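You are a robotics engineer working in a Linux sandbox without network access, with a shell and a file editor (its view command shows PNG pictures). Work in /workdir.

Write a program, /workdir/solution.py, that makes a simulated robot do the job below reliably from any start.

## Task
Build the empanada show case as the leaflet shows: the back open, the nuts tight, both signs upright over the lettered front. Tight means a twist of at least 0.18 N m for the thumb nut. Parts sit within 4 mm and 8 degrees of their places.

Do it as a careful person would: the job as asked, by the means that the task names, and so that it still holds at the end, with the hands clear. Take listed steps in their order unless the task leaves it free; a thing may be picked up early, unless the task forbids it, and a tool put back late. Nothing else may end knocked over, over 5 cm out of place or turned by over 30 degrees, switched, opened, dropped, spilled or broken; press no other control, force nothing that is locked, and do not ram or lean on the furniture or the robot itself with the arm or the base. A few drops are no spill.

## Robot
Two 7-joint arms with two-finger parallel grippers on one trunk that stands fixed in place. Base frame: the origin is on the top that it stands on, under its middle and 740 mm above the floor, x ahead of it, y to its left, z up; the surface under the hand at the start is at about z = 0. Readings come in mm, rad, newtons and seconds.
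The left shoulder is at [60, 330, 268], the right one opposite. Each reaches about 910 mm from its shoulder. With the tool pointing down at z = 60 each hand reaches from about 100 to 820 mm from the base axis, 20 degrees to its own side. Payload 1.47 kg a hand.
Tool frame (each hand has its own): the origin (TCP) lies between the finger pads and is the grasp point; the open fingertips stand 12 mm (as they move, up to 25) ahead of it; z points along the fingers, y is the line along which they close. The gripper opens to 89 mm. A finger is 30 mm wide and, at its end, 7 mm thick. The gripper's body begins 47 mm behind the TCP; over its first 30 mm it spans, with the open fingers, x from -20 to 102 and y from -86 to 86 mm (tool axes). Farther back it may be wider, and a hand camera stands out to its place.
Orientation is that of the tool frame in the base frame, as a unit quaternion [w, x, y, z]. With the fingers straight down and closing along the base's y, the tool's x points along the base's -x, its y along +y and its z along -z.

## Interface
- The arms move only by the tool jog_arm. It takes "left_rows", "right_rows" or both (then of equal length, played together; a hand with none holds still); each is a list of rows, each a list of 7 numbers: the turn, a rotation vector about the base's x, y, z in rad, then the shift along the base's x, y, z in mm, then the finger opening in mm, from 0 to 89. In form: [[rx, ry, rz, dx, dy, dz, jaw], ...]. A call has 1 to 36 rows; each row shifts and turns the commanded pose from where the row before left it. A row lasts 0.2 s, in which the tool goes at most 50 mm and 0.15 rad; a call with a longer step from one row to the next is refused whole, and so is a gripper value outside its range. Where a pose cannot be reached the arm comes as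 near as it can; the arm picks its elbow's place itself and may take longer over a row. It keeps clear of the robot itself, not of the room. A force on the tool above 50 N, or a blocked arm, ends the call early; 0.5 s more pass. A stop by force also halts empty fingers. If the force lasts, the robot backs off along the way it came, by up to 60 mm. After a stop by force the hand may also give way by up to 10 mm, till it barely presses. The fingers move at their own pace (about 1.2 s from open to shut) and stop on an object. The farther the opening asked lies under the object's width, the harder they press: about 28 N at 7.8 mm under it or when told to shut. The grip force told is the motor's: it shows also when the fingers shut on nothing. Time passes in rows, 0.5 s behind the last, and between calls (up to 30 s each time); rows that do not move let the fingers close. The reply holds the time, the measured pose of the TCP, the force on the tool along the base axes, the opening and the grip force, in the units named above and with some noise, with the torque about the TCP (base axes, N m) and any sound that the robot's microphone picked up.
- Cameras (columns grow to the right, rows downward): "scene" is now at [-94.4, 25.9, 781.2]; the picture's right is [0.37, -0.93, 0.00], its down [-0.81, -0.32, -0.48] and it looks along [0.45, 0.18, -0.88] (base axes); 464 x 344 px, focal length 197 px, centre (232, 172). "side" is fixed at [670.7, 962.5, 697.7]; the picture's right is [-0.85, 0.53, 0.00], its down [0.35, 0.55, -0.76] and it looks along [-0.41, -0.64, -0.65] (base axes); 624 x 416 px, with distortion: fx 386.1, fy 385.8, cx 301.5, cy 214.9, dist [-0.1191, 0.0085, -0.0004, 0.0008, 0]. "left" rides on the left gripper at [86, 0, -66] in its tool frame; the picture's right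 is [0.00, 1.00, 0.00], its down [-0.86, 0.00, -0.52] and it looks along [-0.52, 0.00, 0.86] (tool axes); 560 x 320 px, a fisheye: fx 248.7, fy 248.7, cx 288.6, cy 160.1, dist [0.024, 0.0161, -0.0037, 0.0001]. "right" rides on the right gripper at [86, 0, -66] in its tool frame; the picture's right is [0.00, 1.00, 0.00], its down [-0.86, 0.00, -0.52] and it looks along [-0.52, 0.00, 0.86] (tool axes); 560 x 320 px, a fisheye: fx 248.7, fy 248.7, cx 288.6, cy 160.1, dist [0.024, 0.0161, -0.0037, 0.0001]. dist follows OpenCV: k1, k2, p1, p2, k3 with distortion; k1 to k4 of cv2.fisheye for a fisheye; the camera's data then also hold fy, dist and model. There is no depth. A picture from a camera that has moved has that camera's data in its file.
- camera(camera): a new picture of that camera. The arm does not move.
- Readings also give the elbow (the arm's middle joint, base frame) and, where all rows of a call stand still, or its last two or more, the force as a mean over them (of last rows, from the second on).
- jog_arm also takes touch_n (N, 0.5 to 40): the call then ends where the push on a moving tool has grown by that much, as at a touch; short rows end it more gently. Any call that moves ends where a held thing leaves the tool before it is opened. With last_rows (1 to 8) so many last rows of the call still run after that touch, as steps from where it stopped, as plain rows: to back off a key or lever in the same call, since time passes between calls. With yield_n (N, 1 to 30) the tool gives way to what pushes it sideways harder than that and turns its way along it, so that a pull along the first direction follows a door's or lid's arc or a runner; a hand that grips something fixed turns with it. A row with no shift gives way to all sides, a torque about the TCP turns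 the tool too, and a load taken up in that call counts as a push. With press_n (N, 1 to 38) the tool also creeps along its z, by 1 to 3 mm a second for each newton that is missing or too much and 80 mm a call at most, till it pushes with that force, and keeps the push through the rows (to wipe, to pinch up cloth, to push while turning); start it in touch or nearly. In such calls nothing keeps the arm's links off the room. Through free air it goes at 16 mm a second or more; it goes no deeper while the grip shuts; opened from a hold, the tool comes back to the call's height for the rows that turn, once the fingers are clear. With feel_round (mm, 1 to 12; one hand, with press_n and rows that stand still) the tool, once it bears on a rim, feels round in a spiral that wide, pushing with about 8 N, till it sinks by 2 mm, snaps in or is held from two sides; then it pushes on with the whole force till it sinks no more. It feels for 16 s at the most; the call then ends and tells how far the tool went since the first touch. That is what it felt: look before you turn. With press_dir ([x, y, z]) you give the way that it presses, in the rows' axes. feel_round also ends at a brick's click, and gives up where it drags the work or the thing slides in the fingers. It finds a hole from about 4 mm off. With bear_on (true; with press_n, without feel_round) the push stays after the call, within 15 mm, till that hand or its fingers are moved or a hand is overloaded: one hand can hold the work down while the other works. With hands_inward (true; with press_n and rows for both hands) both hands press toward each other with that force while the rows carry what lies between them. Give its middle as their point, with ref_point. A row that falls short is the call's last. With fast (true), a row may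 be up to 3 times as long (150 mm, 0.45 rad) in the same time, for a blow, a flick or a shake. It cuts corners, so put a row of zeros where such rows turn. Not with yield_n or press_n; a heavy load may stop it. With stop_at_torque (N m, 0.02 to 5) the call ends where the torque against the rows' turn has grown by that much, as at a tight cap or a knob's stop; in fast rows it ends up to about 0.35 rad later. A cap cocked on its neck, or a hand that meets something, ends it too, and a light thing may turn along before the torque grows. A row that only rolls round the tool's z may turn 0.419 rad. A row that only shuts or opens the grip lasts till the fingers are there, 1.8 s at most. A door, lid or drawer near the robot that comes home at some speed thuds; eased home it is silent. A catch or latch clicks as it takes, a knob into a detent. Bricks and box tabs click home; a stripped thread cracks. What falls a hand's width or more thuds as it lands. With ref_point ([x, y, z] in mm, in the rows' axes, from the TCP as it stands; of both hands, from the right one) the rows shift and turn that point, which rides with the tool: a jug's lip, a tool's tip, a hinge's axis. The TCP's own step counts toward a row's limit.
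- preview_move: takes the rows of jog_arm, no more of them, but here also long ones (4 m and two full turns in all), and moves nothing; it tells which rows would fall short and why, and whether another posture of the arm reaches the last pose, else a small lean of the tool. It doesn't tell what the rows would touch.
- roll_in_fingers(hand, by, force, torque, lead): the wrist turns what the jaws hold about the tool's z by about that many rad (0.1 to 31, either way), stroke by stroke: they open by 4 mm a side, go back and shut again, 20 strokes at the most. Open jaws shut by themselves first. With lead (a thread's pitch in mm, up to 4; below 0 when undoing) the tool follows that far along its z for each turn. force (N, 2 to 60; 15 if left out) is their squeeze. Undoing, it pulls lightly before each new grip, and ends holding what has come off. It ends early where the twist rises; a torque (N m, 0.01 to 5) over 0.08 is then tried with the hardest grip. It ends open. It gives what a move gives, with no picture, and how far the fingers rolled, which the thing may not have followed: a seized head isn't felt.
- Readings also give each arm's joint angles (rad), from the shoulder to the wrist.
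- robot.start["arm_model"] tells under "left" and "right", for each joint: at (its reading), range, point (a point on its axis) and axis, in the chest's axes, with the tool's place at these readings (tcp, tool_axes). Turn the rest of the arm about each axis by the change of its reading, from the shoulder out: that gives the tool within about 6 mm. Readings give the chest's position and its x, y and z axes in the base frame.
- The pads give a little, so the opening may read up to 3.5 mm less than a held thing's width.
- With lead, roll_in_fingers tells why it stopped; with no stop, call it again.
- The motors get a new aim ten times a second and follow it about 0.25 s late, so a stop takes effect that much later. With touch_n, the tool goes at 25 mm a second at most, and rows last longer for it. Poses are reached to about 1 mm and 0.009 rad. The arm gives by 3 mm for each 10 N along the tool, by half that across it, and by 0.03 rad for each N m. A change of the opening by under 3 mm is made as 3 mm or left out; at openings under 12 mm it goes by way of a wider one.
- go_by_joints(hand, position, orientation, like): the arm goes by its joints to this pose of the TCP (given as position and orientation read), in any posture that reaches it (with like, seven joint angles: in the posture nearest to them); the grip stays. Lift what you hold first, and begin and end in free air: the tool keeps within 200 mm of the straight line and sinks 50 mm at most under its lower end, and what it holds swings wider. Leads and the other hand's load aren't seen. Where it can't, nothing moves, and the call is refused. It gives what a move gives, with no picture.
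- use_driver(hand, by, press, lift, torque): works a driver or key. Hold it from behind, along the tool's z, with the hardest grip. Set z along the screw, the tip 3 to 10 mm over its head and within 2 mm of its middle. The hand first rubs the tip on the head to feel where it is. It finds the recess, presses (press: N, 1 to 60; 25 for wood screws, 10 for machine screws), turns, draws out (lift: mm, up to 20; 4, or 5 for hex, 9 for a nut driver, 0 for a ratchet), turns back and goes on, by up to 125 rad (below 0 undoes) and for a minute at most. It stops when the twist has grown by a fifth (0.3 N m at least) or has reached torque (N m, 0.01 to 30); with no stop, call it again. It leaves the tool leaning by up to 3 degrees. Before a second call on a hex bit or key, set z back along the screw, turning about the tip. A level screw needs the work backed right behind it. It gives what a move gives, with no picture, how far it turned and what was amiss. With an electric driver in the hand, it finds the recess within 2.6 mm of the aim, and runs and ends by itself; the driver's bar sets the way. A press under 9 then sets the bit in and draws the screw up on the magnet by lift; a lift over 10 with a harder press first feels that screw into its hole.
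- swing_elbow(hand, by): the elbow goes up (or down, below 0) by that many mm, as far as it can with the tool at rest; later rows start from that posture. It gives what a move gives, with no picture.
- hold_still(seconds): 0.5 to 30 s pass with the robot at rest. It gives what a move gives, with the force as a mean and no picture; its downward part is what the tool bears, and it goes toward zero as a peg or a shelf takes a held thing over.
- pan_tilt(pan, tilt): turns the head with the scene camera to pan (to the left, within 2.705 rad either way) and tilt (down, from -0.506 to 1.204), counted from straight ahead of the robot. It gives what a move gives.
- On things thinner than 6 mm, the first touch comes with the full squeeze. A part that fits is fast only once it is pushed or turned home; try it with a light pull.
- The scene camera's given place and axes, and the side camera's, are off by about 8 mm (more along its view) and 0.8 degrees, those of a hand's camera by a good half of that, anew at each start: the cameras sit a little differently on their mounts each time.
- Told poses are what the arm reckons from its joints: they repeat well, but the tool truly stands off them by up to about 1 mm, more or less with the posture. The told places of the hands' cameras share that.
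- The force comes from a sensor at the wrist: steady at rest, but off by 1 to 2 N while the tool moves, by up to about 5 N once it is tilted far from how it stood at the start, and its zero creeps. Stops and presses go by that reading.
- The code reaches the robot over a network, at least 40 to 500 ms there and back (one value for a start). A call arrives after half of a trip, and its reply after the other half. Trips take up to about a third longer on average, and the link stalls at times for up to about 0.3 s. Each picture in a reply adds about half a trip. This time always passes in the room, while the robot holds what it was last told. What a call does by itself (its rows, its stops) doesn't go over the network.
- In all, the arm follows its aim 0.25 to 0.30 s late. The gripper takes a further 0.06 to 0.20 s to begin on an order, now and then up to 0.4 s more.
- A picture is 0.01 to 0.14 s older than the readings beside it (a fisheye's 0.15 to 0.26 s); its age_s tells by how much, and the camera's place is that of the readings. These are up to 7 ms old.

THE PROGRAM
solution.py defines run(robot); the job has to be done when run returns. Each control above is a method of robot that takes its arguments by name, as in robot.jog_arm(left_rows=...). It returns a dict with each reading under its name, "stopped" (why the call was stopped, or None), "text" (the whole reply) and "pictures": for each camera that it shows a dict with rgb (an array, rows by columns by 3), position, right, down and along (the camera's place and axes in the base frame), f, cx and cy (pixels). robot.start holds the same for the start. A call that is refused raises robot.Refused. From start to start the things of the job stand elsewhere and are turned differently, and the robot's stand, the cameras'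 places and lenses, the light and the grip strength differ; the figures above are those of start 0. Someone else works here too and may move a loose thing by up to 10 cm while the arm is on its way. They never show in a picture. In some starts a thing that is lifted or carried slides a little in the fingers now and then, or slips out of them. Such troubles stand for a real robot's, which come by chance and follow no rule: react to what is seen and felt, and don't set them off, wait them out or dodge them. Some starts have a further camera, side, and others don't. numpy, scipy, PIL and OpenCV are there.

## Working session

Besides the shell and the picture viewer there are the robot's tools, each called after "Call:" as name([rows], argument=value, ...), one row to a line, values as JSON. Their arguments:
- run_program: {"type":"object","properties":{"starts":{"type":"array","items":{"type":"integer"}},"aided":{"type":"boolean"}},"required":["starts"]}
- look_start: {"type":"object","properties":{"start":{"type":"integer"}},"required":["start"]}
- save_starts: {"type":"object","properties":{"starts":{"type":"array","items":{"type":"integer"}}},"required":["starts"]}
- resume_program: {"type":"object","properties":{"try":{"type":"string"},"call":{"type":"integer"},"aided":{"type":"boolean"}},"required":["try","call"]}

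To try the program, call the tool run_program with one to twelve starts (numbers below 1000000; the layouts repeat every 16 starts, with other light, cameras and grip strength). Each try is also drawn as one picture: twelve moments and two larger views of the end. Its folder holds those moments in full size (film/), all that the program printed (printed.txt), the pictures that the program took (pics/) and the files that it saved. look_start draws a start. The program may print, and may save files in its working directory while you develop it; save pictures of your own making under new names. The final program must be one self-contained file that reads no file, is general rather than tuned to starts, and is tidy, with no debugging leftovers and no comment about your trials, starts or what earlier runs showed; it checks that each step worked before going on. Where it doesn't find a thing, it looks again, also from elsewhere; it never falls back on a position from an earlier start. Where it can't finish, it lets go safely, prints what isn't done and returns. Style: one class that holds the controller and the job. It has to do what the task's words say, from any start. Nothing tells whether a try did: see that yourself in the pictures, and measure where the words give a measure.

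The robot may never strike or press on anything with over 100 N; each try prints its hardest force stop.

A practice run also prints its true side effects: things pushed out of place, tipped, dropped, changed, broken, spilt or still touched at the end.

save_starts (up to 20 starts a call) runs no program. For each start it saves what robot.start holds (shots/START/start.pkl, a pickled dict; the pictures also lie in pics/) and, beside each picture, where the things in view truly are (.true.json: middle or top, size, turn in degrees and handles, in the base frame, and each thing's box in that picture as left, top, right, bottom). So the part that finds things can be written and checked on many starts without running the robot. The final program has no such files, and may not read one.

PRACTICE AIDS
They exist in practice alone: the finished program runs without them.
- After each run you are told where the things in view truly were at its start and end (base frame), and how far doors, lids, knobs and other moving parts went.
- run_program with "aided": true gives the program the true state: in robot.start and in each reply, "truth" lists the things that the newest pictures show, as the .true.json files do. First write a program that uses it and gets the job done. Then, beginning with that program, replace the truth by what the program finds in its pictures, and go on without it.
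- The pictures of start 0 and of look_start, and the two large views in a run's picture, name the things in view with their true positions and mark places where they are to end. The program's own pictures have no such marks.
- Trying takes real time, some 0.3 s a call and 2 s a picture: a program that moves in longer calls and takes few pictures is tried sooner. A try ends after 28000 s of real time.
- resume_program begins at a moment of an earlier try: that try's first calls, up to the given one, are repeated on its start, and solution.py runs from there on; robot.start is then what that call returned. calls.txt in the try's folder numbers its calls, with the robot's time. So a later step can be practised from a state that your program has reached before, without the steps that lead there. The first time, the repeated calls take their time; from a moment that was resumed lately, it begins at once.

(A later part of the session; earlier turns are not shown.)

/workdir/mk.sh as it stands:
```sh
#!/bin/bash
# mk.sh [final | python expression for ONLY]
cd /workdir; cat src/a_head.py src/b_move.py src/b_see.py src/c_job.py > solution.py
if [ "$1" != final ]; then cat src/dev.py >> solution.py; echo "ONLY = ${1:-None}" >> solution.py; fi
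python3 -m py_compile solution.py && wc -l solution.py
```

Call:
run_program(starts=[34,43], aided=true)

```text
start 34: the program ran to its end; ended at 278 s after 163 calls; force stops 0; side effects: none; picture: runs/017_start34/film.png
truly, at the start (base frame, mm): show case base middle [391.0, 235.0, 84.0], turned -84.0 degrees; tea light middle [250.0, 163.0, 8.0], turned -72.0 degrees; tea light middle [263.0, 29.0, 8.0], turned -104.0 degrees; warming tray middle [375.0, -147.0, 10.0], turned -57.0 degrees; slotted post middle [189.0, -9.0, 68.0], turned -93.0 degrees; slotted post middle [187.0, -69.0, 68.0], turned -93.0 degrees; slotted post middle [184.0, -129.0, 68.0], turned -93.0 degrees; slotted post middle [181.0, -189.0, 68.0], turned -93.0 degrees; long pane middle [241.0, 539.0, 67.0], turned -108.0 degrees; short pane middle [184.0, 509.0, 67.0], turned -108.0 degrees; short pane middle [169.0, 609.0, 67.0], turned -108.0 degrees; show case roof middle [444.0, 520.0, 17.0], turned -97.0 degrees; black flavour sign middle [133.0, 99.0, 30.0], turned -78.0 degrees; yellow flavour sign middle [179.0, 109.0, 30.0], turned -78.0 degrees; thumb nut middle [94.0, 250.0, 7.0], turned -89.0 degrees; thumb nut middle [257.0, 362.0, 7.0], turned -75.0 degrees
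truly, at the end (base frame, mm): show case base middle [391.0, 235.0, 84.0], turned -84.0 degrees; tea light middle [250.0, 163.0, 8.0], turned -72.0 degrees; tea light middle [263.0, 29.0, 8.0], turned -104.0 degrees; warming tray middle [375.0, -147.0, 10.0], turned -57.0 degrees; slotted post middle [339.0, 128.0, 87.0], turned -85.0 degrees; slotted post middle [463.0, 139.0, 87.0], turned -84.0 degrees; slotted post middle [442.0, 342.0, 87.0], turned -84.0 degrees; slotted post middle [319.0, 330.0, 87.0], turned -84.0 degrees; long pane middle [241.0, 539.0, 67.0], turned -108.0 degrees; short pane middle [184.0, 509.0, 67.0], turned -108.0 degrees; short pane middle [169.0, 609.0, 67.0], turned -108.0 degrees; show case roof middle [444.0, 520.0, 17.0], turned -97.0 degrees; black flavour sign middle [133.0, 99.0, 30.0], turned -78.0 degrees; yellow flavour sign middle [179.0, 109.0, 30.0], turned -78.0 degrees; thumb nut middle [94.0, 250.0, 7.0], turned -89.0 degrees; thumb nut middle [257.0, 362.0, 7.0], turned -75.0 degrees
The show case is built.
built 4
end 277.7 ['post']

start 43: the program ran to its end; ended at 343 s after 188 calls; force stops 0; side effects: none; picture: runs/017_start43/film.png
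truly, at the start (base frame, mm): show case base middle [358.0, 229.0, 84.0], turned -88.0 degrees; tea light middle [271.0, 40.0, 8.0], turned -80.0 degrees; tea light middle [355.0, 36.0, 8.0], turned -94.0 degrees; warming tray middle [342.0, -82.0, 10.0], turned -102.0 degrees; slotted post middle [210.0, -76.0, 68.0], turned -125.0 degrees; slotted post middle [176.0, -125.0, 68.0], turned -125.0 degrees; slotted post middle [142.0, -175.0, 68.0], turned -125.0 degrees; slotted post middle [108.0, -224.0, 68.0], turned -125.0 degrees; long pane middle [201.0, 524.0, 67.0], turned -99.0 degrees; short pane middle [150.0, 487.0, 67.0], turned -99.0 degrees; short pane middle [118.0, 582.0, 67.0], turned -99.0 degrees; show case roof middle [459.0, 507.0, 17.0], turned -93.0 degrees; black flavour sign middle [141.0, 74.0, 30.0], turned -128.0 degrees; yellow flavour sign middle [179.0, 45.0, 30.0], turned -128.0 degrees; thumb nut middle [62.0, 245.0, 7.0], turned -99.0 degrees; thumb nut middle [197.0, 300.0, 7.0], turned -88.0 degrees
truly, at the end (base frame, mm): show case base middle [358.0, 229.0, 84.0], turned -88.0 degrees; tea light middle [271.0, 40.0, 8.0], turned -80.0 degrees; tea light middle [355.0, 36.0, 8.0], turned -94.0 degrees; warming tray middle [342.0, -82.0, 10.0], turned -102.0 degrees; slotted post middle [298.0, 126.0, 87.0], turned -88.0 degrees; slotted post middle [422.0, 130.0, 87.0], turned -88.0 degrees; slotted post middle [417.0, 333.0, 87.0], turned -89.0 degrees; slotted post middle [293.0, 330.0, 87.0], turned 91.0 degrees; long pane middle [201.0, 524.0, 67.0], turned -99.0 degrees; short pane middle [150.0, 487.0, 67.0], turned -99.0 degrees; short pane middle [118.0, 582.0, 67.0], turned -99.0 degrees; show case roof middle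 [459.0, 507.0, 17.0], turned -93.0 degrees; black flavour sign middle [141.0, 74.0, 30.0], turned -128.0 degrees; yellow flavour sign middle [179.0, 45.0, 30.0], turned -128.0 degrees; thumb nut middle [62.0, 245.0, 7.0], turned -99.0 degrees; thumb nut middle [197.0, 300.0, 7.0], turned -88.0 degrees
The show case is built.
built 4
end 342.8 ['post']
```

```bash
cd /workdir; ./lg runs/017_start43/log.txt | awk '/=====/{n++} n==4' | cut -c1-170 | head -60; ./lg runs/017_start34/log.txt | grep -E "=====|PRINT|prev|REFU" | cut -c1-200
```

```text
 257.1 ===== post [-102. -62.]
 260.4 go_b [275.5 21.3 314.5] tw111 w 41.7 F [0.7 0.1 -0.1] T [-0.03,0.12,-0.09]
 261.9 fit#62 post v26 q0.79 [107.9 -221.2] d [1.8 1.6 0.7] vs truth [-0.1 2.8] 0.4 z8 tilt 0
 264.8 8 [140.9 -171.2 143.4] tw137 w 41.7 F [0.7 0.4 -0.1] T [-0.06,0.11,-0.07]
 266.0 fit#63 post v27 q0.62 [109.3 -221.6] d [0.4 -1.3 2.4] vs truth [1.3 2.4] 2.8 z8 tilt 0
 267.4 1 [140.2 -170.3 143.3] tw140 w 41.7 F [0.4 0.1 0.1] T [-0.01,0.07,-0.05]
 270.6 12 t5 [116.9 -208.3 110.4] tw143 w 41.7 F [0.2 0.1 0. ] T [-0.01,0.06,-0.03]
 272.2 1 [117.5 -209. 110.4] tw143 w 24.2 F [0.1 -0.2 0.1] T [-0.02,0.09,-0.06]
 274.1 5 [117.8 -208.1 137.1] tw143 w 24.2 F [0.2 0.1 -1.2] T [-0.01,0.06,-0.03]
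 276.5 8 [244.6 0.8 314.3] tw120 w 24.2 F [0. 0. -1.5] T [-0.03,0.05,-0.02]
 283.0 18 [311.7 547.7 314.6] tw-86 w 24.2 F [0.4 -0.3 -0.9] T [-0.03,0.0,0.01]
 284.5 truth in hand [-1.9 1.2 2.3] tilt 0
 284.5 fit#64 post v28 q0.54 [301. 558.7] d [7.5] HELD 
 286.9 5 [310.5 547.9 138.7] tw-86 w 24.2 F [0.2 0.2 -1. ] T [-0.06,0.01,0.02]
 290.5 15 t2 [311.2 548.6 102.4] tw-86 w 24.2 F [0.2 -0.4 0.7] T [-0.03,0.0,0.0] stop 14: TOUCH
 291.9 truth in hand [1. 0.7 4.1] tilt 0
 291.9 fit#65 post v29 q0.47 [300.5 559.4] d [-0.1] HELD 
 293.7 1 [311.3 548.6 102.3] tw-86 w 41.7 F [0.3 -0.3 0.2] T [0.0,0.02,0.0]
 295.2 3 [328.8 531. 120.4] tw-82 w 41.7 F [0.2 0. -0.1] T [-0.01,0.04,0.02]
 297.8 9 [518.2 340.3 315.1] tw-46 w 41.7 F [0.4 -0.5 -0.6] T [0.07,0.09,-0.02]
 301.5 go_b [299.9 560. 314.8] tw91 w 41.7 F [0.4 -0.3 -0.2] T [0.05,0.05,0.01]
 303.0 fit#66 post v30 q0.88 [296.4 562.3] d [-4.2 -0.9 0. ] vs truth [-1.6 1.3] 0.0 z0 tilt 0
 305.1 4 [295.5 562.4 159.9] tw90 w 41.7 F [0.1 -0.2 -0.2] T [0.03,0.01,0.01]
 306.3 fit#67 post v31 q0.99 [298. 561.8] d [1.5 0.8 0.9] vs truth [-0. 0.8] 0.9 z0 tilt 0
 307.8 1 [297.8 561.8 159.3] tw92 w 41.7 F [0.2 -0.3 -0.2] T [0.03,0.03,0.0]
 310.9 12 t5 [297.8 562.2 104.9] tw92 w 41.7 F [0.4 -0.3 -0.1] T [0.04,0.06,0.0]
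 312.5 1 [297.8 562.1 105. ] tw92 w 24.2 F [0.2 -0.4 0.2] T [0.03,0.04,0.0]
 314.3 5 [297.8 561.7 131. ] tw92 w 24.2 F [0.4 -0.3 -1.5] T [0.04,0.06,0.01]
 316.1 5 [298. 562.5 314.8] tw92 w 24.2 F [0.4 0. -1.3] T [-0.02,0.04,0.0]
 318.8 9 [291.7 331. 314.9] case[-102.2 -62.2] tw91 w 24.2 F [0.4 -0.4 -1.4] T [0.04,0.05,0.01]
 320.4 truth in hand [-1. -0.5 -0.3] tilt 0
 320.4 fit#68 post v32 q0.59 [291.1 331. ] d [4.8] HELD 
 320.4 fit#69 base v32 q0.69 [356.5 230.8] d [-0.5 -0. 0.2] vs truth [-1.5 1.8] -0.3 z0 tilt 0
 321.9 1 [291.4 331.2 284.6] case[-102.2 -62.1] tw91 w 24.2 F [0.1 -0.5 -1.2] T [0.06,0.01,0.01]
 324.3 8 t3 [292. 331.1 261.4] case[-102.1 -61.5] tw91 w 24.2 F [0.8 -0.1 -1.4] T [0.01,0.0,0.0]
 329.9 24 t7 [292. 330.9 147.3] case[-101.9 -61.5] tw91 w 24.2 F [1.5 -4.2 -0.1] T [0.07,0.02,0.01]
 331.9 11 t6 [292.2 331. 139.1] case[-102. -61.3] tw91 w 24.2 F [0.7 -0.8 0.3] T [0.08,0.0,0.0] stop 6: TOUCH
 333.3 truth in hand [-1. -0.5 0.9] tilt 0
 333.3 fit#70 post v33 q0.69 [292.6 331. ] d [3.9] HELD 
 334.7 1 [292. 331.1 140.4] case[-102.1 -61.5] tw91 w 24.2 F [0.9 -1.2 -1.9] T [0.05,0.06,0.0]
 337.1 8 t6 [292.2 331. 132.2] case[-102. -61.3] tw91 w 24.2 F [0.1 -0.5 0.3] T [0.07,0.08,0.0] stop 8: TOUCH
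 338.6 1 [292.1 331.1 132.1] case[-102.1 -61.4] tw91 w 41.7 F [0.4 -0.3 -0.4] T [0.03,0.05,0.0]
 340.0 3 [291. 331.8 162.6] case[-102.8 -62.5] tw91 w 41.7 F [0.4 -0.2 -0.4] T [-0.01,0.05,-0.01]
 341.6 4 [289.6 332.8 315. ] case[-103.9 -63.9] tw91 w 41.7 F [0.4 -0.3 -0.5] T [0.02,0.05,0.0]
 342.8 fit#71 base v34 q0.67 [356.8 230.6] d [0.3 0.3 0.1] vs truth [-1.2 1.6] -0.2 z0 tilt 0
 342.8 fit#72 post v34 q0.82 [292.5 331. ] d [-0.4 0.9 -0. ] vs truth [-0.5 1. ] 0.7 z27 tilt 0
 342.8 PRINT The show case is built.
 342.8 END
 4.7 ===== post [102. -62.]
 127.9 ===== post [102. 62.]
 164.4 ===== post [-102. 62.]
 204.5 ===== post [-102. -62.]
 277.7 PRINT The show case is built.
```

```bash
cd /workdir; ./mk.sh
```

```text
1217 solution.py
```

Call:
run_program(starts=[48,49,50,51,55,56,57,58,60,61,62,63], aided=true)

```text
start 48: the program ran to its end; ended at 1434 s after 772 calls; force stops 0; side effects: none; picture: runs/018_start48/film.png
truly, at the start (base frame, mm): show case base middle [400.0, 195.0, 84.0], turned -93.0 degrees; tea light middle [331.0, 29.0, 8.0], turned -100.0 degrees; tea light middle [449.0, 29.0, 8.0], turned -87.0 degrees; warming tray middle [391.0, -110.0, 10.0], turned -112.0 degrees; slotted post middle [130.0, -38.0, 68.0], turned -79.0 degrees; slotted post middle [141.0, -97.0, 68.0], turned -79.0 degrees; slotted post middle [153.0, -156.0, 68.0], turned -79.0 degrees; slotted post middle [164.0, -214.0, 68.0], turned -79.0 degrees; long pane middle [208.0, 504.0, 67.0], turned -121.0 degrees; short pane middle [146.0, 488.0, 67.0], turned -121.0 degrees; short pane middle [154.0, 589.0, 67.0], turned -121.0 degrees; show case roof middle [455.0, 511.0, 17.0], turned -103.0 degrees; black flavour sign middle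 [189.0, 78.0, 30.0], turned -63.0 degrees; yellow flavour sign middle [232.0, 100.0, 30.0], turned -63.0 degrees; thumb nut middle [102.0, 246.0, 7.0], turned -112.0 degrees; thumb nut middle [252.0, 222.0, 7.0], turned -89.0 degrees
truly, at the end (base frame, mm): show case base middle [402.0, 199.0, 84.0], turned -94.0 degrees; tea light middle [400.0, 172.0, 35.0], turned -75.0 degrees; tea light middle [404.0, 228.0, 35.0], turned -61.0 degrees; warming tray middle [402.0, 196.0, 63.0], turned -94.0 degrees; slotted post middle [334.0, 100.0, 87.0], turned -94.0 degrees; slotted post middle [458.0, 92.0, 87.0], turned -94.0 degrees; slotted post middle [470.0, 295.0, 87.0], turned -94.0 degrees; slotted post middle [348.0, 305.0, 87.0], turned -2.0 degrees; long pane middle [341.0, 203.0, 86.0], turned 86.0 degrees; short pane middle [410.0, 300.0, 86.0], turned 176.0 degrees; short pane middle [397.0, 96.0, 86.0], turned -4.0 degrees; show case roof middle [403.0, 199.0, 164.0], turned -94.0 degrees; black flavour sign middle [354.0, 245.0, 177.0], turned -94.0 degrees; yellow flavour sign middle [348.0, 161.0, 177.0], turned -94.0 degrees; thumb nut middle [347.0, 305.0, 161.0], turned 50.0 degrees; thumb nut middle [333.0, 101.0, 161.0], turned -80.0 degrees
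The show case is built.
built 17
end 1434.2 ['yellow sign']

start 49: the program ran to its end; ended at 2099 s after 1122 calls; force stops 0; side effects: sc pane2 on the floor; picture: runs/018_start49/film.png
truly, at the start (base frame, mm): show case base middle [408.0, 194.0, 84.0], turned -88.0 degrees; tea light middle [199.0, 137.0, 8.0], turned -112.0 degrees; tea light middle [381.0, 16.0, 8.0], turned -93.0 degrees; warming tray middle [361.0, -121.0, 10.0], turned -92.0 degrees; slotted post middle [89.0, 91.0, 68.0], turned -90.0 degrees; slotted post middle [89.0, 31.0, 68.0], turned -90.0 degrees; slotted post middle [89.0, -29.0, 68.0], turned -90.0 degrees; slotted post middle [89.0, -89.0, 68.0], turned -90.0 degrees; long pane middle [233.0, 557.0, 67.0], turned -69.0 degrees; short pane middle [207.0, 499.0, 67.0], turned -69.0 degrees; short pane middle [133.0, 566.0, 67.0], turned -69.0 degrees; show case roof middle [448.0, 516.0, 17.0], turned -124.0 degrees; black flavour sign middle [192.0, 32.0, 30.0], turned -113.0 degrees; yellow flavour sign middle [237.0, 13.0, 30.0], turned -113.0 degrees; thumb nut middle [205.0, 353.0, 7.0], turned -90.0 degrees; thumb nut middle [160.0, 291.0, 7.0], turned -99.0 degrees
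truly, at the end (base frame, mm): show case base middle [408.0, 194.0, 84.0], turned -88.0 degrees; tea light middle [409.0, 167.0, 35.0], turned -65.0 degrees; tea light middle [407.0, 221.0, 35.0], turned -77.0 degrees; warming tray middle [408.0, 192.0, 63.0], turned -88.0 degrees; slotted post middle [349.0, 89.0, 87.0], turned -88.0 degrees; slotted post middle [472.0, 94.0, 87.0], turned 2.0 degrees; slotted post middle [466.0, 298.0, 87.0], turned 1.0 degrees; slotted post middle [342.0, 293.0, 87.0], turned 3.0 degrees; long pane middle [346.0, 191.0, 86.0], turned -88.0 degrees; short pane middle [392.0, 394.0, 2.0], turned 150.0 degrees; short pane middle [553.0, 1414.0, -738.0], turned 107.0 degrees; show case roof middle [408.0, 194.0, 164.0], turned -88.0 degrees; black flavour sign middle [355.0, 234.0, 177.0], turned -88.0 degrees; yellow flavour sign middle [357.0, 150.0, 177.0], turned -89.0 degrees; thumb nut middle [466.0, 298.0, 161.0], turned -44.0 degrees; thumb nut middle [342.0, 294.0, 161.0], turned 176.0 degrees
tray: the tray left the fingers
short pane: the short pane left the fingers
TILTED short pane [384.0, 351.0, 25.0] case [-158.5  -18.7   25. ] 67 [0.0, 51.0]
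short pane: the short pane would not go home
short pane: the short pane would not go home
short pane: the short pane would not go home
short pane: the short pane would not go in
TILTED short pane [385.0, 359.0, 24.0] case [-166.3  -17.7   24. ] 78 [8.0, 39.0]
short pane: the short pane would not go home
short pane: the short pane would not go home
short pane: the short pane would not go home
short pane: the short pane would not go in
TILTED short pane [385.0, 362.0, 22.0] case [-169.5  -17.    22. ] 83 [8.0, 35.0]
TILTED short pane [128.0, 569.0, 67.0] case [-385.1 -266.8   67. ] 4 [8.0, 126.0]
short pane: the short pane would not go home
short pane: the short pane would not go home
short pane: the short pane would not go home
short pane: the short pane would not go in
GAVE UP short pane Traceback (most recent call last):
  File "solution.py", line 1086, in build_in
    raise Trouble(f'the {kind} is not in place')
<run_path>.Trouble: the short pane is not in place

short pane: the short pane left the fingers
TILTED short pane [384.0, 363.0, 22.0] case [-170.5  -18.    22. ] 83 [8.0, 35.0]
TILTED short pane [553.0, 1414.0, -738.0] case [-1215.1   186.9  -738. ] 90 [-740.0, -736.0]
GAVE UP short pane h
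    if not any(t.kind == kind for t in s.loose): raise RuntimeError('none in sight')
                                                 ^^^^^^^^^^^^^^^^^^^^^^^^^^^^^^^^^^^
RuntimeError: none in sight

nut: the nut is not where it was
TILTED short pane [392.0, 394.0, 2.0] case [-201.1  -11.1    2. ] 90 [0.0, 4.0]
TILTED short pane [553.0, 1414.0, -738.0] case [-1216.2   178.2  -738. ] 90 [-740.0, -736.0]
The show case is built.
built 15
end 2099.3 ['yellow sign']

start 50: the program ran to its end; ended at 1513 s after 784 calls; force stops 0; side effects: none; picture: runs/018_start50/film.png
truly, at the start (base frame, mm): show case base middle [391.0, 235.0, 84.0], turned -84.0 degrees; tea light middle [250.0, 163.0, 8.0], turned -72.0 degrees; tea light middle [263.0, 29.0, 8.0], turned -104.0 degrees; warming tray middle [375.0, -147.0, 10.0], turned -57.0 degrees; slotted post middle [189.0, -9.0, 68.0], turned -93.0 degrees; slotted post middle [187.0, -69.0, 68.0], turned -93.0 degrees; slotted post middle [184.0, -129.0, 68.0], turned -93.0 degrees; slotted post middle [181.0, -189.0, 68.0], turned -93.0 degrees; long pane middle [241.0, 539.0, 67.0], turned -108.0 degrees; short pane middle [184.0, 509.0, 67.0], turned -108.0 degrees; short pane middle [169.0, 609.0, 67.0], turned -108.0 degrees; show case roof middle [444.0, 520.0, 17.0], turned -97.0 degrees; black flavour sign middle [133.0, 99.0, 30.0], turned -78.0 degrees; yellow flavour sign middle [179.0, 109.0, 30.0], turned -78.0 degrees; thumb nut middle [94.0, 250.0, 7.0], turned -89.0 degrees; thumb nut middle [257.0, 362.0, 7.0], turned -75.0 degrees
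truly, at the end (base frame, mm): show case base middle [388.0, 235.0, 84.0], turned -84.0 degrees; tea light middle [385.0, 261.0, 35.0], turned 10.0 degrees; tea light middle [391.0, 208.0, 35.0], turned -23.0 degrees; warming tray middle [388.0, 235.0, 63.0], turned 96.0 degrees; slotted post middle [338.0, 126.0, 87.0], turned -84.0 degrees; slotted post middle [462.0, 140.0, 87.0], turned -84.0 degrees; slotted post middle [439.0, 342.0, 87.0], turned -84.0 degrees; slotted post middle [315.0, 329.0, 87.0], turned -84.0 degrees; long pane middle [327.0, 227.0, 86.0], turned -84.0 degrees; short pane middle [378.0, 336.0, 86.0], turned -174.0 degrees; short pane middle [401.0, 133.0, 86.0], turned 6.0 degrees; show case roof middle [389.0, 235.0, 164.0], turned -84.0 degrees; black flavour sign middle [333.0, 271.0, 177.0], turned 96.0 degrees; yellow flavour sign middle [342.0, 187.0, 177.0], turned -84.0 degrees; thumb nut middle [315.0, 329.0, 161.0], turned 169.0 degrees; thumb nut middle [461.0, 140.0, 161.0], turned -176.0 degrees
short pane: it does not show in its place
The show case is built.
built 17
end 1512.9 ['yellow sign']

start 51: the program ran to its end; ended at 2124 s after 987 calls; force stops 0; side effects: none; picture: runs/018_start51/film.png
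truly, at the start (base frame, mm): show case base middle [374.0, 225.0, 84.0], turned -81.0 degrees; tea light middle [297.0, 13.0, 8.0], turned -105.0 degrees; tea light middle [426.0, 59.0, 8.0], turned -94.0 degrees; warming tray middle [394.0, -77.0, 10.0], turned -86.0 degrees; slotted post middle [217.0, -14.0, 68.0], turned -88.0 degrees; slotted post middle [219.0, -74.0, 68.0], turned -88.0 degrees; slotted post middle [220.0, -134.0, 68.0], turned -88.0 degrees; slotted post middle [222.0, -194.0, 68.0], turned -88.0 degrees; long pane middle [221.0, 528.0, 67.0], turned -99.0 degrees; short pane middle [169.0, 490.0, 67.0], turned -99.0 degrees; short pane middle [139.0, 586.0, 67.0], turned -99.0 degrees; show case roof middle [425.0, 509.0, 17.0], turned -105.0 degrees; black flavour sign middle [130.0, 95.0, 30.0], turned -67.0 degrees; yellow flavour sign middle [174.0, 114.0, 30.0], turned -67.0 degrees; thumb nut middle [135.0, 270.0, 7.0], turned -103.0 degrees; thumb nut middle [157.0, 322.0, 7.0], turned -100.0 degrees
truly, at the end (base frame, mm): show case base middle [374.0, 225.0, 84.0], turned -81.0 degrees; tea light middle [379.0, 197.0, 35.0], turned 18.0 degrees; tea light middle [371.0, 253.0, 35.0], turned -101.0 degrees; warming tray middle [375.0, 226.0, 63.0], turned -82.0 degrees; slotted post middle [328.0, 115.0, 87.0], turned -81.0 degrees; slotted post middle [451.0, 134.0, 87.0], turned -171.0 degrees; slotted post middle [420.0, 336.0, 87.0], turned 98.0 degrees; slotted post middle [297.0, 317.0, 87.0], turned 9.0 degrees; long pane middle [313.0, 216.0, 86.0], turned -82.0 degrees; short pane middle [358.0, 327.0, 86.0], turned -172.0 degrees; short pane middle [390.0, 125.0, 86.0], turned 8.0 degrees; show case roof middle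 [375.0, 226.0, 164.0], turned -81.0 degrees; black flavour sign middle [318.0, 259.0, 177.0], turned 99.0 degrees; yellow flavour sign middle [330.0, 177.0, 177.0], turned -82.0 degrees; thumb nut middle [135.0, 270.0, 7.0], turned -103.0 degrees; thumb nut middle [157.0, 322.0, 7.0], turned -100.0 degrees
tray: the tray left the fingers
roof: the roof would not go home
roof: the roof would not go home
roof: the roof would not go home
roof: the roof would not go in
roof: the roof would not go home
nut: the arm could not reach
nut: the arm could not reach
nut: the arm could not reach
nut: the arm could not reach
GAVE UP nut Traceback (most recent call last):
  File "solution.py", line 1086, in build_in
    raise Trouble(f'the {kind} is not in place')
<run_path>.Trouble: the nut is not in place

nut: the arm could not reach
nut: the arm could not reach
nut: the arm could not reach
nut: the arm could not reach
GAVE UP nut Traceback (most recent call last):
  File "solution.py", line 1086, in build_in
    raise Trouble(f'the {kind} is not in place')
<run_path>.Trouble: the nut is not in place

The show case is built.
built 15
end 2123.1 ['yellow sign']

start 55: the program ran to its end; ended at 2444 s after 1161 calls; force stops 0; side effects: none; picture: runs/018_start55/film.png
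truly, at the start (base frame, mm): show case base middle [392.0, 220.0, 84.0], turned -80.0 degrees; tea light middle [326.0, -6.0, 8.0], turned -98.0 degrees; tea light middle [420.0, 23.0, 8.0], turned -78.0 degrees; warming tray middle [425.0, -137.0, 10.0], turned -80.0 degrees; slotted post middle [128.0, -20.0, 68.0], turned -93.0 degrees; slotted post middle [125.0, -80.0, 68.0], turned -93.0 degrees; slotted post middle [121.0, -140.0, 68.0], turned -93.0 degrees; slotted post middle [118.0, -200.0, 68.0], turned -93.0 degrees; long pane middle [217.0, 520.0, 67.0], turned -81.0 degrees; short pane middle [179.0, 468.0, 67.0], turned -81.0 degrees; short pane middle [120.0, 550.0, 67.0], turned -81.0 degrees; show case roof middle [471.0, 535.0, 17.0], turned -73.0 degrees; black flavour sign middle [196.0, 71.0, 30.0], turned -87.0 degrees; yellow flavour sign middle [244.0, 74.0, 30.0], turned -87.0 degrees; thumb nut middle [175.0, 358.0, 7.0], turned -86.0 degrees; thumb nut middle [313.0, 387.0, 7.0], turned -122.0 degrees
truly, at the end (base frame, mm): show case base middle [392.0, 220.0, 84.0], turned -80.0 degrees; tea light middle [398.0, 191.0, 35.0], turned -88.0 degrees; tea light middle [388.0, 247.0, 35.0], turned -69.0 degrees; warming tray middle [392.0, 220.0, 63.0], turned 100.0 degrees; slotted post middle [350.0, 108.0, 87.0], turned -169.0 degrees; slotted post middle [471.0, 130.0, 87.0], turned -170.0 degrees; slotted post middle [435.0, 330.0, 87.0], turned 100.0 degrees; slotted post middle [118.0, -200.0, 68.0], turned -93.0 degrees; long pane middle [332.0, 209.0, 86.0], turned -80.0 degrees; short pane middle [411.0, 119.0, 86.0], turned 10.0 degrees; short pane middle [126.0, 551.0, 67.0], turned -80.0 degrees; show case roof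 middle [393.0, 220.0, 164.0], turned -80.0 degrees; black flavour sign middle [335.0, 252.0, 177.0], turned 100.0 degrees; yellow flavour sign middle [348.0, 170.0, 177.0], turned -80.0 degrees; thumb nut middle [314.0, 310.0, 161.0], turned -27.0 degrees; thumb nut middle [349.0, 109.0, 161.0], turned -146.0 degrees
post: the arm could not reach
post: the arm could not reach
post: the arm could not reach
post: the arm could not reach
GAVE UP post Traceback (most recent call last):
  File "solution.py", line 1086, in build_in
    raise Trouble(f'the {kind} is not in place')
<run_path>.Trouble: the post is not in place

short pane: the pane met no post
short pane: the pane met no post
short pane: the pane met no post
short pane: the short pane would not go in
short pane: the pane met no post
short pane: the pane met no post
short pane: the pane met no post
short pane: the short pane would not go in
short pane: the pane met no post
short pane: the pane met no post
short pane: the pane met no post
short pane: the short pane would not go in
short pane: the pane met no post
short pane: the pane met no post
short pane: the pane met no post
short pane: the short pane would not go in
GAVE UP short pane Traceback (most recent call last):
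  File "solution.py", line 1086, in build_in
    raise Trouble(f'the {kind} is not in place')
<run_path>.Trouble: the short pane is not in place

nut: the nut is not where it was
nut: the arm could not reach
nut: the arm could not reach
The show case is built.
built 15
end 2443.0 ['yellow sign']

start 56: the program ran to its end; ended at 1364 s after 723 calls; force stops 0; side effects: none; picture: runs/018_start56/film.png
truly, at the start (base frame, mm): show case base middle [414.0, 203.0, 84.0], turned -92.0 degrees; tea light middle [299.0, 2.0, 8.0], turned -80.0 degrees; tea light middle [398.0, 35.0, 8.0], turned -62.0 degrees; warming tray middle [385.0, -123.0, 10.0], turned -109.0 degrees; slotted post middle [123.0, -12.0, 68.0], turned -58.0 degrees; slotted post middle [154.0, -63.0, 68.0], turned -58.0 degrees; slotted post middle [186.0, -114.0, 68.0], turned -58.0 degrees; slotted post middle [218.0, -165.0, 68.0], turned -58.0 degrees; long pane middle [254.0, 542.0, 67.0], turned -97.0 degrees; short pane middle [204.0, 502.0, 67.0], turned -97.0 degrees; short pane middle [170.0, 597.0, 67.0], turned -97.0 degrees; show case roof middle [455.0, 498.0, 17.0], turned -91.0 degrees; black flavour sign middle [180.0, 91.0, 30.0], turned -83.0 degrees; yellow flavour sign middle [228.0, 97.0, 30.0], turned -83.0 degrees; thumb nut middle [267.0, 228.0, 7.0], turned -79.0 degrees; thumb nut middle [229.0, 304.0, 7.0], turned -60.0 degrees
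truly, at the end (base frame, mm): show case base middle [414.0, 203.0, 84.0], turned -93.0 degrees; tea light middle [413.0, 175.0, 35.0], turned -53.0 degrees; tea light middle [415.0, 230.0, 35.0], turned -61.0 degrees; warming tray middle [414.0, 202.0, 63.0], turned -93.0 degrees; slotted post middle [348.0, 103.0, 87.0], turned -93.0 degrees; slotted post middle [472.0, 98.0, 87.0], turned -93.0 degrees; slotted post middle [481.0, 302.0, 87.0], turned -92.0 degrees; slotted post middle [356.0, 307.0, 87.0], turned -93.0 degrees; long pane middle [352.0, 205.0, 86.0], turned -92.0 degrees; short pane middle [420.0, 304.0, 86.0], turned -2.0 degrees; short pane middle [410.0, 101.0, 86.0], turned -2.0 degrees; show case roof middle [414.0, 203.0, 164.0], turned -92.0 degrees; black flavour sign middle [364.0, 246.0, 177.0], turned -92.0 degrees; yellow flavour sign middle [360.0, 164.0, 177.0], turned -92.0 degrees; thumb nut middle [347.0, 104.0, 161.0], turned -104.0 degrees; thumb nut middle [480.0, 302.0, 161.0], turned -124.0 degrees
The show case is built.
built 17
end 1363.5 ['yellow sign']

start 57: the program ran to its end; ended at 1531 s after 779 calls; force stops 0; side effects: none; picture: runs/018_start57/film.png
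truly, at the start (base frame, mm): show case base middle [399.0, 226.0, 84.0], turned -100.0 degrees; tea light middle [288.0, 12.0, 8.0], turned -91.0 degrees; tea light middle [471.0, 15.0, 8.0], turned -75.0 degrees; warming tray middle [416.0, -127.0, 10.0], turned -59.0 degrees; slotted post middle [176.0, -55.0, 68.0], turned -78.0 degrees; slotted post middle [188.0, -114.0, 68.0], turned -78.0 degrees; slotted post middle [200.0, -173.0, 68.0], turned -78.0 degrees; slotted post middle [212.0, -231.0, 68.0], turned -78.0 degrees; long pane middle [234.0, 547.0, 67.0], turned -65.0 degrees; short pane middle [212.0, 487.0, 67.0], turned -65.0 degrees; short pane middle [133.0, 551.0, 67.0], turned -65.0 degrees; show case roof middle [443.0, 542.0, 17.0], turned -96.0 degrees; black flavour sign middle [184.0, 102.0, 30.0], turned -85.0 degrees; yellow flavour sign middle [232.0, 106.0, 30.0], turned -85.0 degrees; thumb nut middle [258.0, 307.0, 7.0], turned -60.0 degrees; thumb nut middle [128.0, 250.0, 7.0], turned -74.0 degrees
truly, at the end (base frame, mm): show case base middle [399.0, 226.0, 84.0], turned -100.0 degrees; tea light middle [395.0, 199.0, 35.0], turned -86.0 degrees; tea light middle [404.0, 254.0, 35.0], turned -69.0 degrees; warming tray middle [400.0, 226.0, 63.0], turned -100.0 degrees; slotted post middle [321.0, 137.0, 87.0], turned -97.0 degrees; slotted post middle [443.0, 116.0, 87.0], turned -102.0 degrees; slotted post middle [477.0, 317.0, 87.0], turned -102.0 degrees; slotted post middle [355.0, 337.0, 87.0], turned -8.0 degrees; long pane middle [338.0, 236.0, 86.0], turned -100.0 degrees; short pane middle [382.0, 127.0, 86.0], turned 170.0 degrees; short pane middle [416.0, 328.0, 86.0], turned 171.0 degrees; show case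 roof middle [399.0, 226.0, 164.0], turned -100.0 degrees; black flavour sign middle [356.0, 277.0, 177.0], turned -100.0 degrees; yellow flavour sign middle [341.0, 194.0, 177.0], turned -100.0 degrees; thumb nut middle [319.0, 180.0, 161.0], turned 119.0 degrees; thumb nut middle [477.0, 316.0, 161.0], turned -131.0 degrees
nut: the nut came off its rod
TILTED thumb nut [315.0, 170.0, 162.0] case [ 69.9 -73.7 162. ] 180 [155.0, 168.0]
TILTED thumb nut [319.0, 180.0, 161.0] case [ 59.7 -70.6 161. ] 180 [155.0, 168.0]
GAVE UP nut h
    if not any(t.kind == kind for t in s.loose): raise RuntimeError('none in sight')
                                                 ^^^^^^^^^^^^^^^^^^^^^^^^^^^^^^^^^^^
RuntimeError: none in sight

The show case is built.
built 16
end 1530.5 ['yellow sign']

start 58: the program ran to its end; ended at 1763 s after 752 calls; force stops 0; side effects: none; picture: runs/018_start58/film.png
truly, at the start (base frame, mm): show case base middle [390.0, 171.0, 84.0], turned -101.0 degrees; tea light middle [270.0, -39.0, 8.0], turned -85.0 degrees; tea light middle [339.0, -7.0, 8.0], turned -66.0 degrees; warming tray middle [421.0, -172.0, 10.0], turned -63.0 degrees; slotted post middle [166.0, -83.0, 68.0], turned -123.0 degrees; slotted post middle [133.0, -133.0, 68.0], turned -123.0 degrees; slotted post middle [100.0, -183.0, 68.0], turned -123.0 degrees; slotted post middle [68.0, -233.0, 68.0], turned -123.0 degrees; long pane middle [250.0, 479.0, 67.0], turned -88.0 degrees; short pane middle [207.0, 432.0, 67.0], turned -88.0 degrees; short pane middle [159.0, 521.0, 67.0], turned -88.0 degrees; show case roof middle [439.0, 464.0, 17.0], turned -61.0 degrees; black flavour sign middle [168.0, 60.0, 30.0], turned -109.0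 degrees; yellow flavour sign middle [214.0, 45.0, 30.0], turned -109.0 degrees; thumb nut middle [251.0, 265.0, 7.0], turned -94.0 degrees; thumb nut middle [178.0, 289.0, 7.0], turned -111.0 degrees
truly, at the end (base frame, mm): show case base middle [394.0, 173.0, 84.0], turned -102.0 degrees; tea light middle [388.0, 145.0, 35.0], turned -97.0 degrees; tea light middle [400.0, 199.0, 35.0], turned 25.0 degrees; warming tray middle [394.0, 171.0, 63.0], turned -103.0 degrees; slotted post middle [311.0, 86.0, 87.0], turned -101.0 degrees; slotted post middle [433.0, 60.0, 87.0], turned -104.0 degrees; slotted post middle [477.0, 259.0, 87.0], turned 78.0 degrees; slotted post middle [356.0, 285.0, 87.0], turned -12.0 degrees; long pane middle [333.0, 185.0, 86.0], turned -103.0 degrees; short pane middle [416.0, 271.0, 86.0], turned -12.0 degrees; short pane middle [373.0, 74.0, 86.0], turned 168.0 degrees; show case roof middle [395.0, 174.0, 164.0], turned -102.0 degrees; black flavour sign middle [353.0, 225.0, 177.0], turned -102.0 degrees; yellow flavour sign middle [335.0, 143.0, 177.0], turned -102.0 degrees; thumb nut middle [312.0, 87.0, 161.0], turned -103.0 degrees; thumb nut middle [355.0, 286.0, 161.0], turned 109.0 degrees
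short pane: it does not show in its place
The show case is built.
built 17
end 1762.4 ['yellow sign']

start 60: the program ran to its end; ended at 1725 s after 791 calls; force stops 0; side effects: none; picture: runs/018_start60/film.png
truly, at the start (base frame, mm): show case base middle [404.0, 237.0, 84.0], turned -88.0 degrees; tea light middle [270.0, 126.0, 8.0], turned -109.0 degrees; tea light middle [312.0, 62.0, 8.0], turned -85.0 degrees; warming tray middle [388.0, -97.0, 10.0], turned -120.0 degrees; slotted post middle [216.0, -44.0, 68.0], turned -96.0 degrees; slotted post middle [210.0, -104.0, 68.0], turned -96.0 degrees; slotted post middle [203.0, -163.0, 68.0], turned -96.0 degrees; slotted post middle [197.0, -223.0, 68.0], turned -96.0 degrees; long pane middle [222.0, 521.0, 67.0], turned -79.0 degrees; short pane middle [186.0, 468.0, 67.0], turned -79.0 degrees; short pane middle [125.0, 549.0, 67.0], turned -79.0 degrees; show case roof middle [384.0, 515.0, 17.0], turned -95.0 degrees; black flavour sign middle [154.0, 107.0, 30.0], turned -83.0 degrees; yellow flavour sign middle [202.0, 112.0, 30.0], turned -83.0 degrees; thumb nut middle [194.0, 355.0, 7.0], turned -118.0 degrees; thumb nut middle [259.0, 196.0, 7.0], turned -83.0 degrees
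truly, at the end (base frame, mm): show case base middle [404.0, 237.0, 84.0], turned -88.0 degrees; tea light middle [403.0, 266.0, 35.0], turned 13.0 degrees; tea light middle [405.0, 210.0, 35.0], turned -68.0 degrees; warming tray middle [405.0, 236.0, 63.0], turned -88.0 degrees; slotted post middle [346.0, 133.0, 87.0], turned -89.0 degrees; slotted post middle [470.0, 136.0, 87.0], turned -88.0 degrees; slotted post middle [464.0, 341.0, 87.0], turned -88.0 degrees; slotted post middle [339.0, 337.0, 87.0], turned -88.0 degrees; long pane middle [165.0, 512.0, 28.0], turned -80.0 degrees; short pane middle [402.0, 339.0, 86.0], turned 2.0 degrees; short pane middle [409.0, 134.0, 86.0], turned 2.0 degrees; show case roof middle [405.0, 237.0, 164.0], turned -88.0 degrees; black flavour sign middle [352.0, 277.0, 177.0], turned -88.0 degrees; yellow flavour sign middle [354.0, 193.0, 177.0], turned -88.0 degrees; thumb nut middle [210.0, 532.0, 36.0], turned -74.0 degrees; thumb nut middle [346.0, 133.0, 161.0], turned -63.0 degrees
long pane: the long pane left the fingers
TILTED long pane [165.0, 510.0, 28.0] case [-279.9 -230.4   28. ] 90 [26.0, 30.0]
GAVE UP long pane h
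    if not any(t.kind == kind for t in s.loose): raise RuntimeError('none in sight')
                                                 ^^^^^^^^^^^^^^^^^^^^^^^^^^^^^^^^^^^
RuntimeError: none in sight

nut: the nut left the fingers
TILTED long pane [165.0, 510.0, 28.0] case [-281.  -230.7   28. ] 90 [26.0, 30.0]
nut: the nut is not where it was
TILTED long pane [165.0, 512.0, 28.0] case [-282.3 -231.6   28. ] 90 [26.0, 30.0]
TILTED long pane [165.0, 512.0, 28.0] case [-282.6 -231.1   28. ] 90 [26.0, 30.0]
GAVE UP nut h
    if not any(t.kind == kind for t in s.loose): raise RuntimeError('none in sight')
                                                 ^^^^^^^^^^^^^^^^^^^^^^^^^^^^^^^^^^^
RuntimeError: none in sight

The show case is built.
built 15
end 1724.1 ['yellow sign']

start 61: the program ran to its end; ended at 899 s after 494 calls; force stops 0; side effects: none; picture: runs/018_start61/film.png
truly, at the start (base frame, mm): show case base middle [369.0, 212.0, 84.0], turned -98.0 degrees; tea light middle [266.0, 29.0, 8.0], turned -97.0 degrees; tea light middle [440.0, 36.0, 8.0], turned -90.0 degrees; warming tray middle [369.0, -135.0, 10.0], turned -97.0 degrees; slotted post middle [221.0, -75.0, 68.0], turned -85.0 degrees; slotted post middle [226.0, -135.0, 68.0], turned -85.0 degrees; slotted post middle [232.0, -195.0, 68.0], turned -85.0 degrees; slotted post middle [237.0, -255.0, 68.0], turned -85.0 degrees; long pane middle [285.0, 581.0, 67.0], turned -88.0 degrees; short pane middle [241.0, 535.0, 67.0], turned -88.0 degrees; short pane middle [194.0, 624.0, 67.0], turned -88.0 degrees; show case roof middle [444.0, 514.0, 17.0], turned -75.0 degrees; black flavour sign middle [140.0, 100.0, 30.0], turned -79.0 degrees; yellow flavour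 sign middle [187.0, 110.0, 30.0], turned -79.0 degrees; thumb nut middle [147.0, 373.0, 7.0], turned -71.0 degrees; thumb nut middle [205.0, 336.0, 7.0], turned -68.0 degrees
truly, at the end (base frame, mm): show case base middle [369.0, 212.0, 84.0], turned -98.0 degrees; tea light middle [366.0, 183.0, 35.0], turned -30.0 degrees; tea light middle [374.0, 239.0, 35.0], turned -83.0 degrees; warming tray middle [370.0, 211.0, 63.0], turned -98.0 degrees; slotted post middle [294.0, 120.0, 87.0], turned -98.0 degrees; slotted post middle [365.0, -5.0, 60.0], turned -94.0 degrees; slotted post middle [417.0, 101.0, 87.0], turned -98.0 degrees; slotted post middle [444.0, 304.0, 87.0], turned -95.0 degrees; long pane middle [282.0, 576.0, 67.0], turned -88.0 degrees; short pane middle [378.0, 340.0, 51.0], turned -169.0 degrees; short pane middle [204.0, 624.0, 67.0], turned -89.0 degrees; show case roof middle [444.0, 514.0, 17.0], turned -75.0 degrees; black flavour sign middle [140.0, 100.0, 30.0], turned -79.0 degrees; yellow flavour sign middle [187.0, 110.0, 30.0], turned -79.0 degrees; thumb nut middle [147.0, 373.0, 7.0], turned -71.0 degrees; thumb nut middle [205.0, 336.0, 7.0], turned -68.0 degrees
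tray: the tray left the fingers
post: the post left the fingers
GAVE UP post h
    if not any(t.kind == kind for t in s.loose): raise RuntimeError('none in sight')
                                                 ^^^^^^^^^^^^^^^^^^^^^^^^^^^^^^^^^^^
RuntimeError: none in sight

short pane: the short pane left the fingers
TILTED short pane [378.0, 340.0, 51.0] case [-127.9   -8.9   51. ] 32 [0.0, 102.0]
short pane: the pane met no post
short pane: the pane met no post
short pane: the pane met no post
short pane: the short pane would not go in
TILTED short pane [378.0, 340.0, 51.0] case [-127.7   -9.2   51. ] 32 [0.0, 102.0]
short pane: the pane met no post
short pane: the pane met no post
short pane: the pane met no post
short pane: the short pane would not go in
short pane: the short pane found no way in
GAVE UP short pane Traceback (most recent call last):
  File "solution.py", line 1086, in build_in
    raise Trouble(f'the {kind} is not in place')
<run_path>.Trouble: the short pane is not in place

Stopped: the short pane found no way in. Not done: post, short pane, short pane, long pane, roof, nut, nut, nut, nut, black sign, yellow sign
built 6
end 899.3 ['post']

start 62: the program ran to its end; ended at 1905 s after 868 calls; force stops 0; side effects: none; picture: runs/018_start62/film.png
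truly, at the start (base frame, mm): show case base middle [396.0, 210.0, 84.0], turned -91.0 degrees; tea light middle [287.0, 32.0, 8.0], turned -79.0 degrees; tea light middle [347.0, 27.0, 8.0], turned -97.0 degrees; warming tray middle [377.0, -118.0, 10.0], turned -97.0 degrees; slotted post middle [173.0, -43.0, 68.0], turned -77.0 degrees; slotted post middle [187.0, -101.0, 68.0], turned -77.0 degrees; slotted post middle [200.0, -160.0, 68.0], turned -77.0 degrees; slotted post middle [214.0, -218.0, 68.0], turned -77.0 degrees; long pane middle [227.0, 537.0, 67.0], turned -88.0 degrees; short pane middle [183.0, 491.0, 67.0], turned -88.0 degrees; short pane middle [135.0, 579.0, 67.0], turned -88.0 degrees; show case roof middle [450.0, 537.0, 17.0], turned -65.0 degrees; black flavour sign middle [173.0, 83.0, 30.0], turned -99.0 degrees; yellow flavour sign middle [221.0, 76.0, 30.0], turned -99.0 degrees; thumb nut middle [133.0, 265.0, 7.0], turned -51.0 degrees; thumb nut middle [257.0, 369.0, 7.0], turned -104.0 degrees
truly, at the end (base frame, mm): show case base middle [396.0, 211.0, 84.0], turned -91.0 degrees; tea light middle [397.0, 183.0, 35.0], turned 14.0 degrees; tea light middle [397.0, 238.0, 35.0], turned 7.0 degrees; warming tray middle [396.0, 212.0, 63.0], turned -90.0 degrees; slotted post middle [334.0, 110.0, 87.0], turned -91.0 degrees; slotted post middle [457.0, 108.0, 87.0], turned -91.0 degrees; slotted post middle [459.0, 313.0, 87.0], turned -91.0 degrees; slotted post middle [336.0, 313.0, 87.0], turned 4.0 degrees; long pane middle [335.0, 211.0, 86.0], turned -91.0 degrees; short pane middle [397.0, 314.0, 86.0], turned 180.0 degrees; short pane middle [396.0, 109.0, 86.0], turned 0.0 degrees; show case roof middle [397.0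, 211.0, 164.0], turned -90.0 degrees; black flavour sign middle [346.0, 253.0, 177.0], turned -90.0 degrees; yellow flavour sign middle [345.0, 169.0, 177.0], turned -91.0 degrees; thumb nut middle [335.0, 313.0, 161.0], turned -45.0 degrees; thumb nut middle [457.0, 108.0, 161.0], turned 163.0 degrees
tea light: the tea light is not where it was
roof: the roof would not go home
roof: the roof would not go home
roof: the roof would not go home
roof: the roof would not go in
The show case is built.
built 17
end 1904.5 ['yellow sign']

start 63: the program ran to its end; ended at 1746 s after 897 calls; force stops 0; side effects: none; picture: runs/018_start63/film.png
truly, at the start (base frame, mm): show case base middle [399.0, 220.0, 84.0], turned -96.0 degrees; tea light middle [446.0, 40.0, 8.0], turned -88.0 degrees; tea light middle [357.0, 32.0, 8.0], turned -100.0 degrees; warming tray middle [414.0, -92.0, 10.0], turned -95.0 degrees; slotted post middle [207.0, -43.0, 68.0], turned -115.0 degrees; slotted post middle [182.0, -97.0, 68.0], turned -115.0 degrees; slotted post middle [156.0, -152.0, 68.0], turned -115.0 degrees; slotted post middle [131.0, -206.0, 68.0], turned -115.0 degrees; long pane middle [237.0, 524.0, 67.0], turned -108.0 degrees; short pane middle [180.0, 496.0, 67.0], turned -108.0 degrees; short pane middle [165.0, 595.0, 67.0], turned -108.0 degrees; show case roof middle [470.0, 523.0, 17.0], turned -92.0 degrees; black flavour sign middle [196.0, 102.0, 30.0], turned -122.0 degrees; yellow flavour sign middle [237.0, 77.0, 30.0], turned -122.0 degrees; thumb nut middle [218.0, 366.0, 7.0], turned -122.0 degrees; thumb nut middle [252.0, 247.0, 7.0], turned -115.0 degrees
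truly, at the end (base frame, mm): show case base middle [399.0, 220.0, 84.0], turned -96.0 degrees; tea light middle [402.0, 247.0, 35.0], turned -94.0 degrees; tea light middle [397.0, 191.0, 35.0], turned -76.0 degrees; warming tray middle [414.0, -92.0, 10.0], turned -95.0 degrees; slotted post middle [327.0, 125.0, 87.0], turned -96.0 degrees; slotted post middle [451.0, 111.0, 87.0], turned -96.0 degrees; slotted post middle [471.0, 315.0, 87.0], turned -96.0 degrees; slotted post middle [348.0, 327.0, 87.0], turned -96.0 degrees; long pane middle [338.0, 227.0, 86.0], turned 84.0 degrees; short pane middle [409.0, 321.0, 86.0], turned 174.0 degrees; short pane middle [389.0, 118.0, 86.0], turned -6.0 degrees; show case roof middle [400.0, 219.0, 164.0], turned -96.0 degrees; black flavour sign middle [353.0, 266.0, 177.0], turned -96.0 degrees; yellow flavour sign middle [343.0, 183.0, 177.0], turned -96.0 degrees; thumb nut middle [218.0, 366.0, 7.0], turned -122.0 degrees; thumb nut middle [327.0, 125.0, 161.0], turned 55.0 degrees
GAVE UP tray h
    if not any(t.kind == kind for t in s.loose): raise RuntimeError('none in sight')
                                                 ^^^^^^^^^^^^^^^^^^^^^^^^^^^^^^^^^^^
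RuntimeError: none in sight

nut: the arm could not reach
nut: the arm could not reach
nut: the arm could not reach
nut: the arm could not reach
GAVE UP nut Traceback (most recent call last):
  File "solution.py", line 1086, in build_in
    raise Trouble(f'the {kind} is not in place')
<run_path>.Trouble: the nut is not in place

nut: the arm could not reach
nut: the arm could not reach
nut: the arm could not reach
nut: the arm could not reach
GAVE UP nut Traceback (most recent call last):
  File "solution.py", line 1086, in build_in
    raise Trouble(f'the {kind} is not in place')
<run_path>.Trouble: the nut is not in place

nut: the arm could not reach
nut: the arm could not reach
nut: the arm could not reach
nut: the arm could not reach
GAVE UP nut Traceback (most recent call last):
  File "solution.py", line 1086, in build_in
    raise Trouble(f'the {kind} is not in place')
<run_path>.Trouble: the nut is not in place

The show case is built.
built 13
end 1746.0 ['yellow sign']
```

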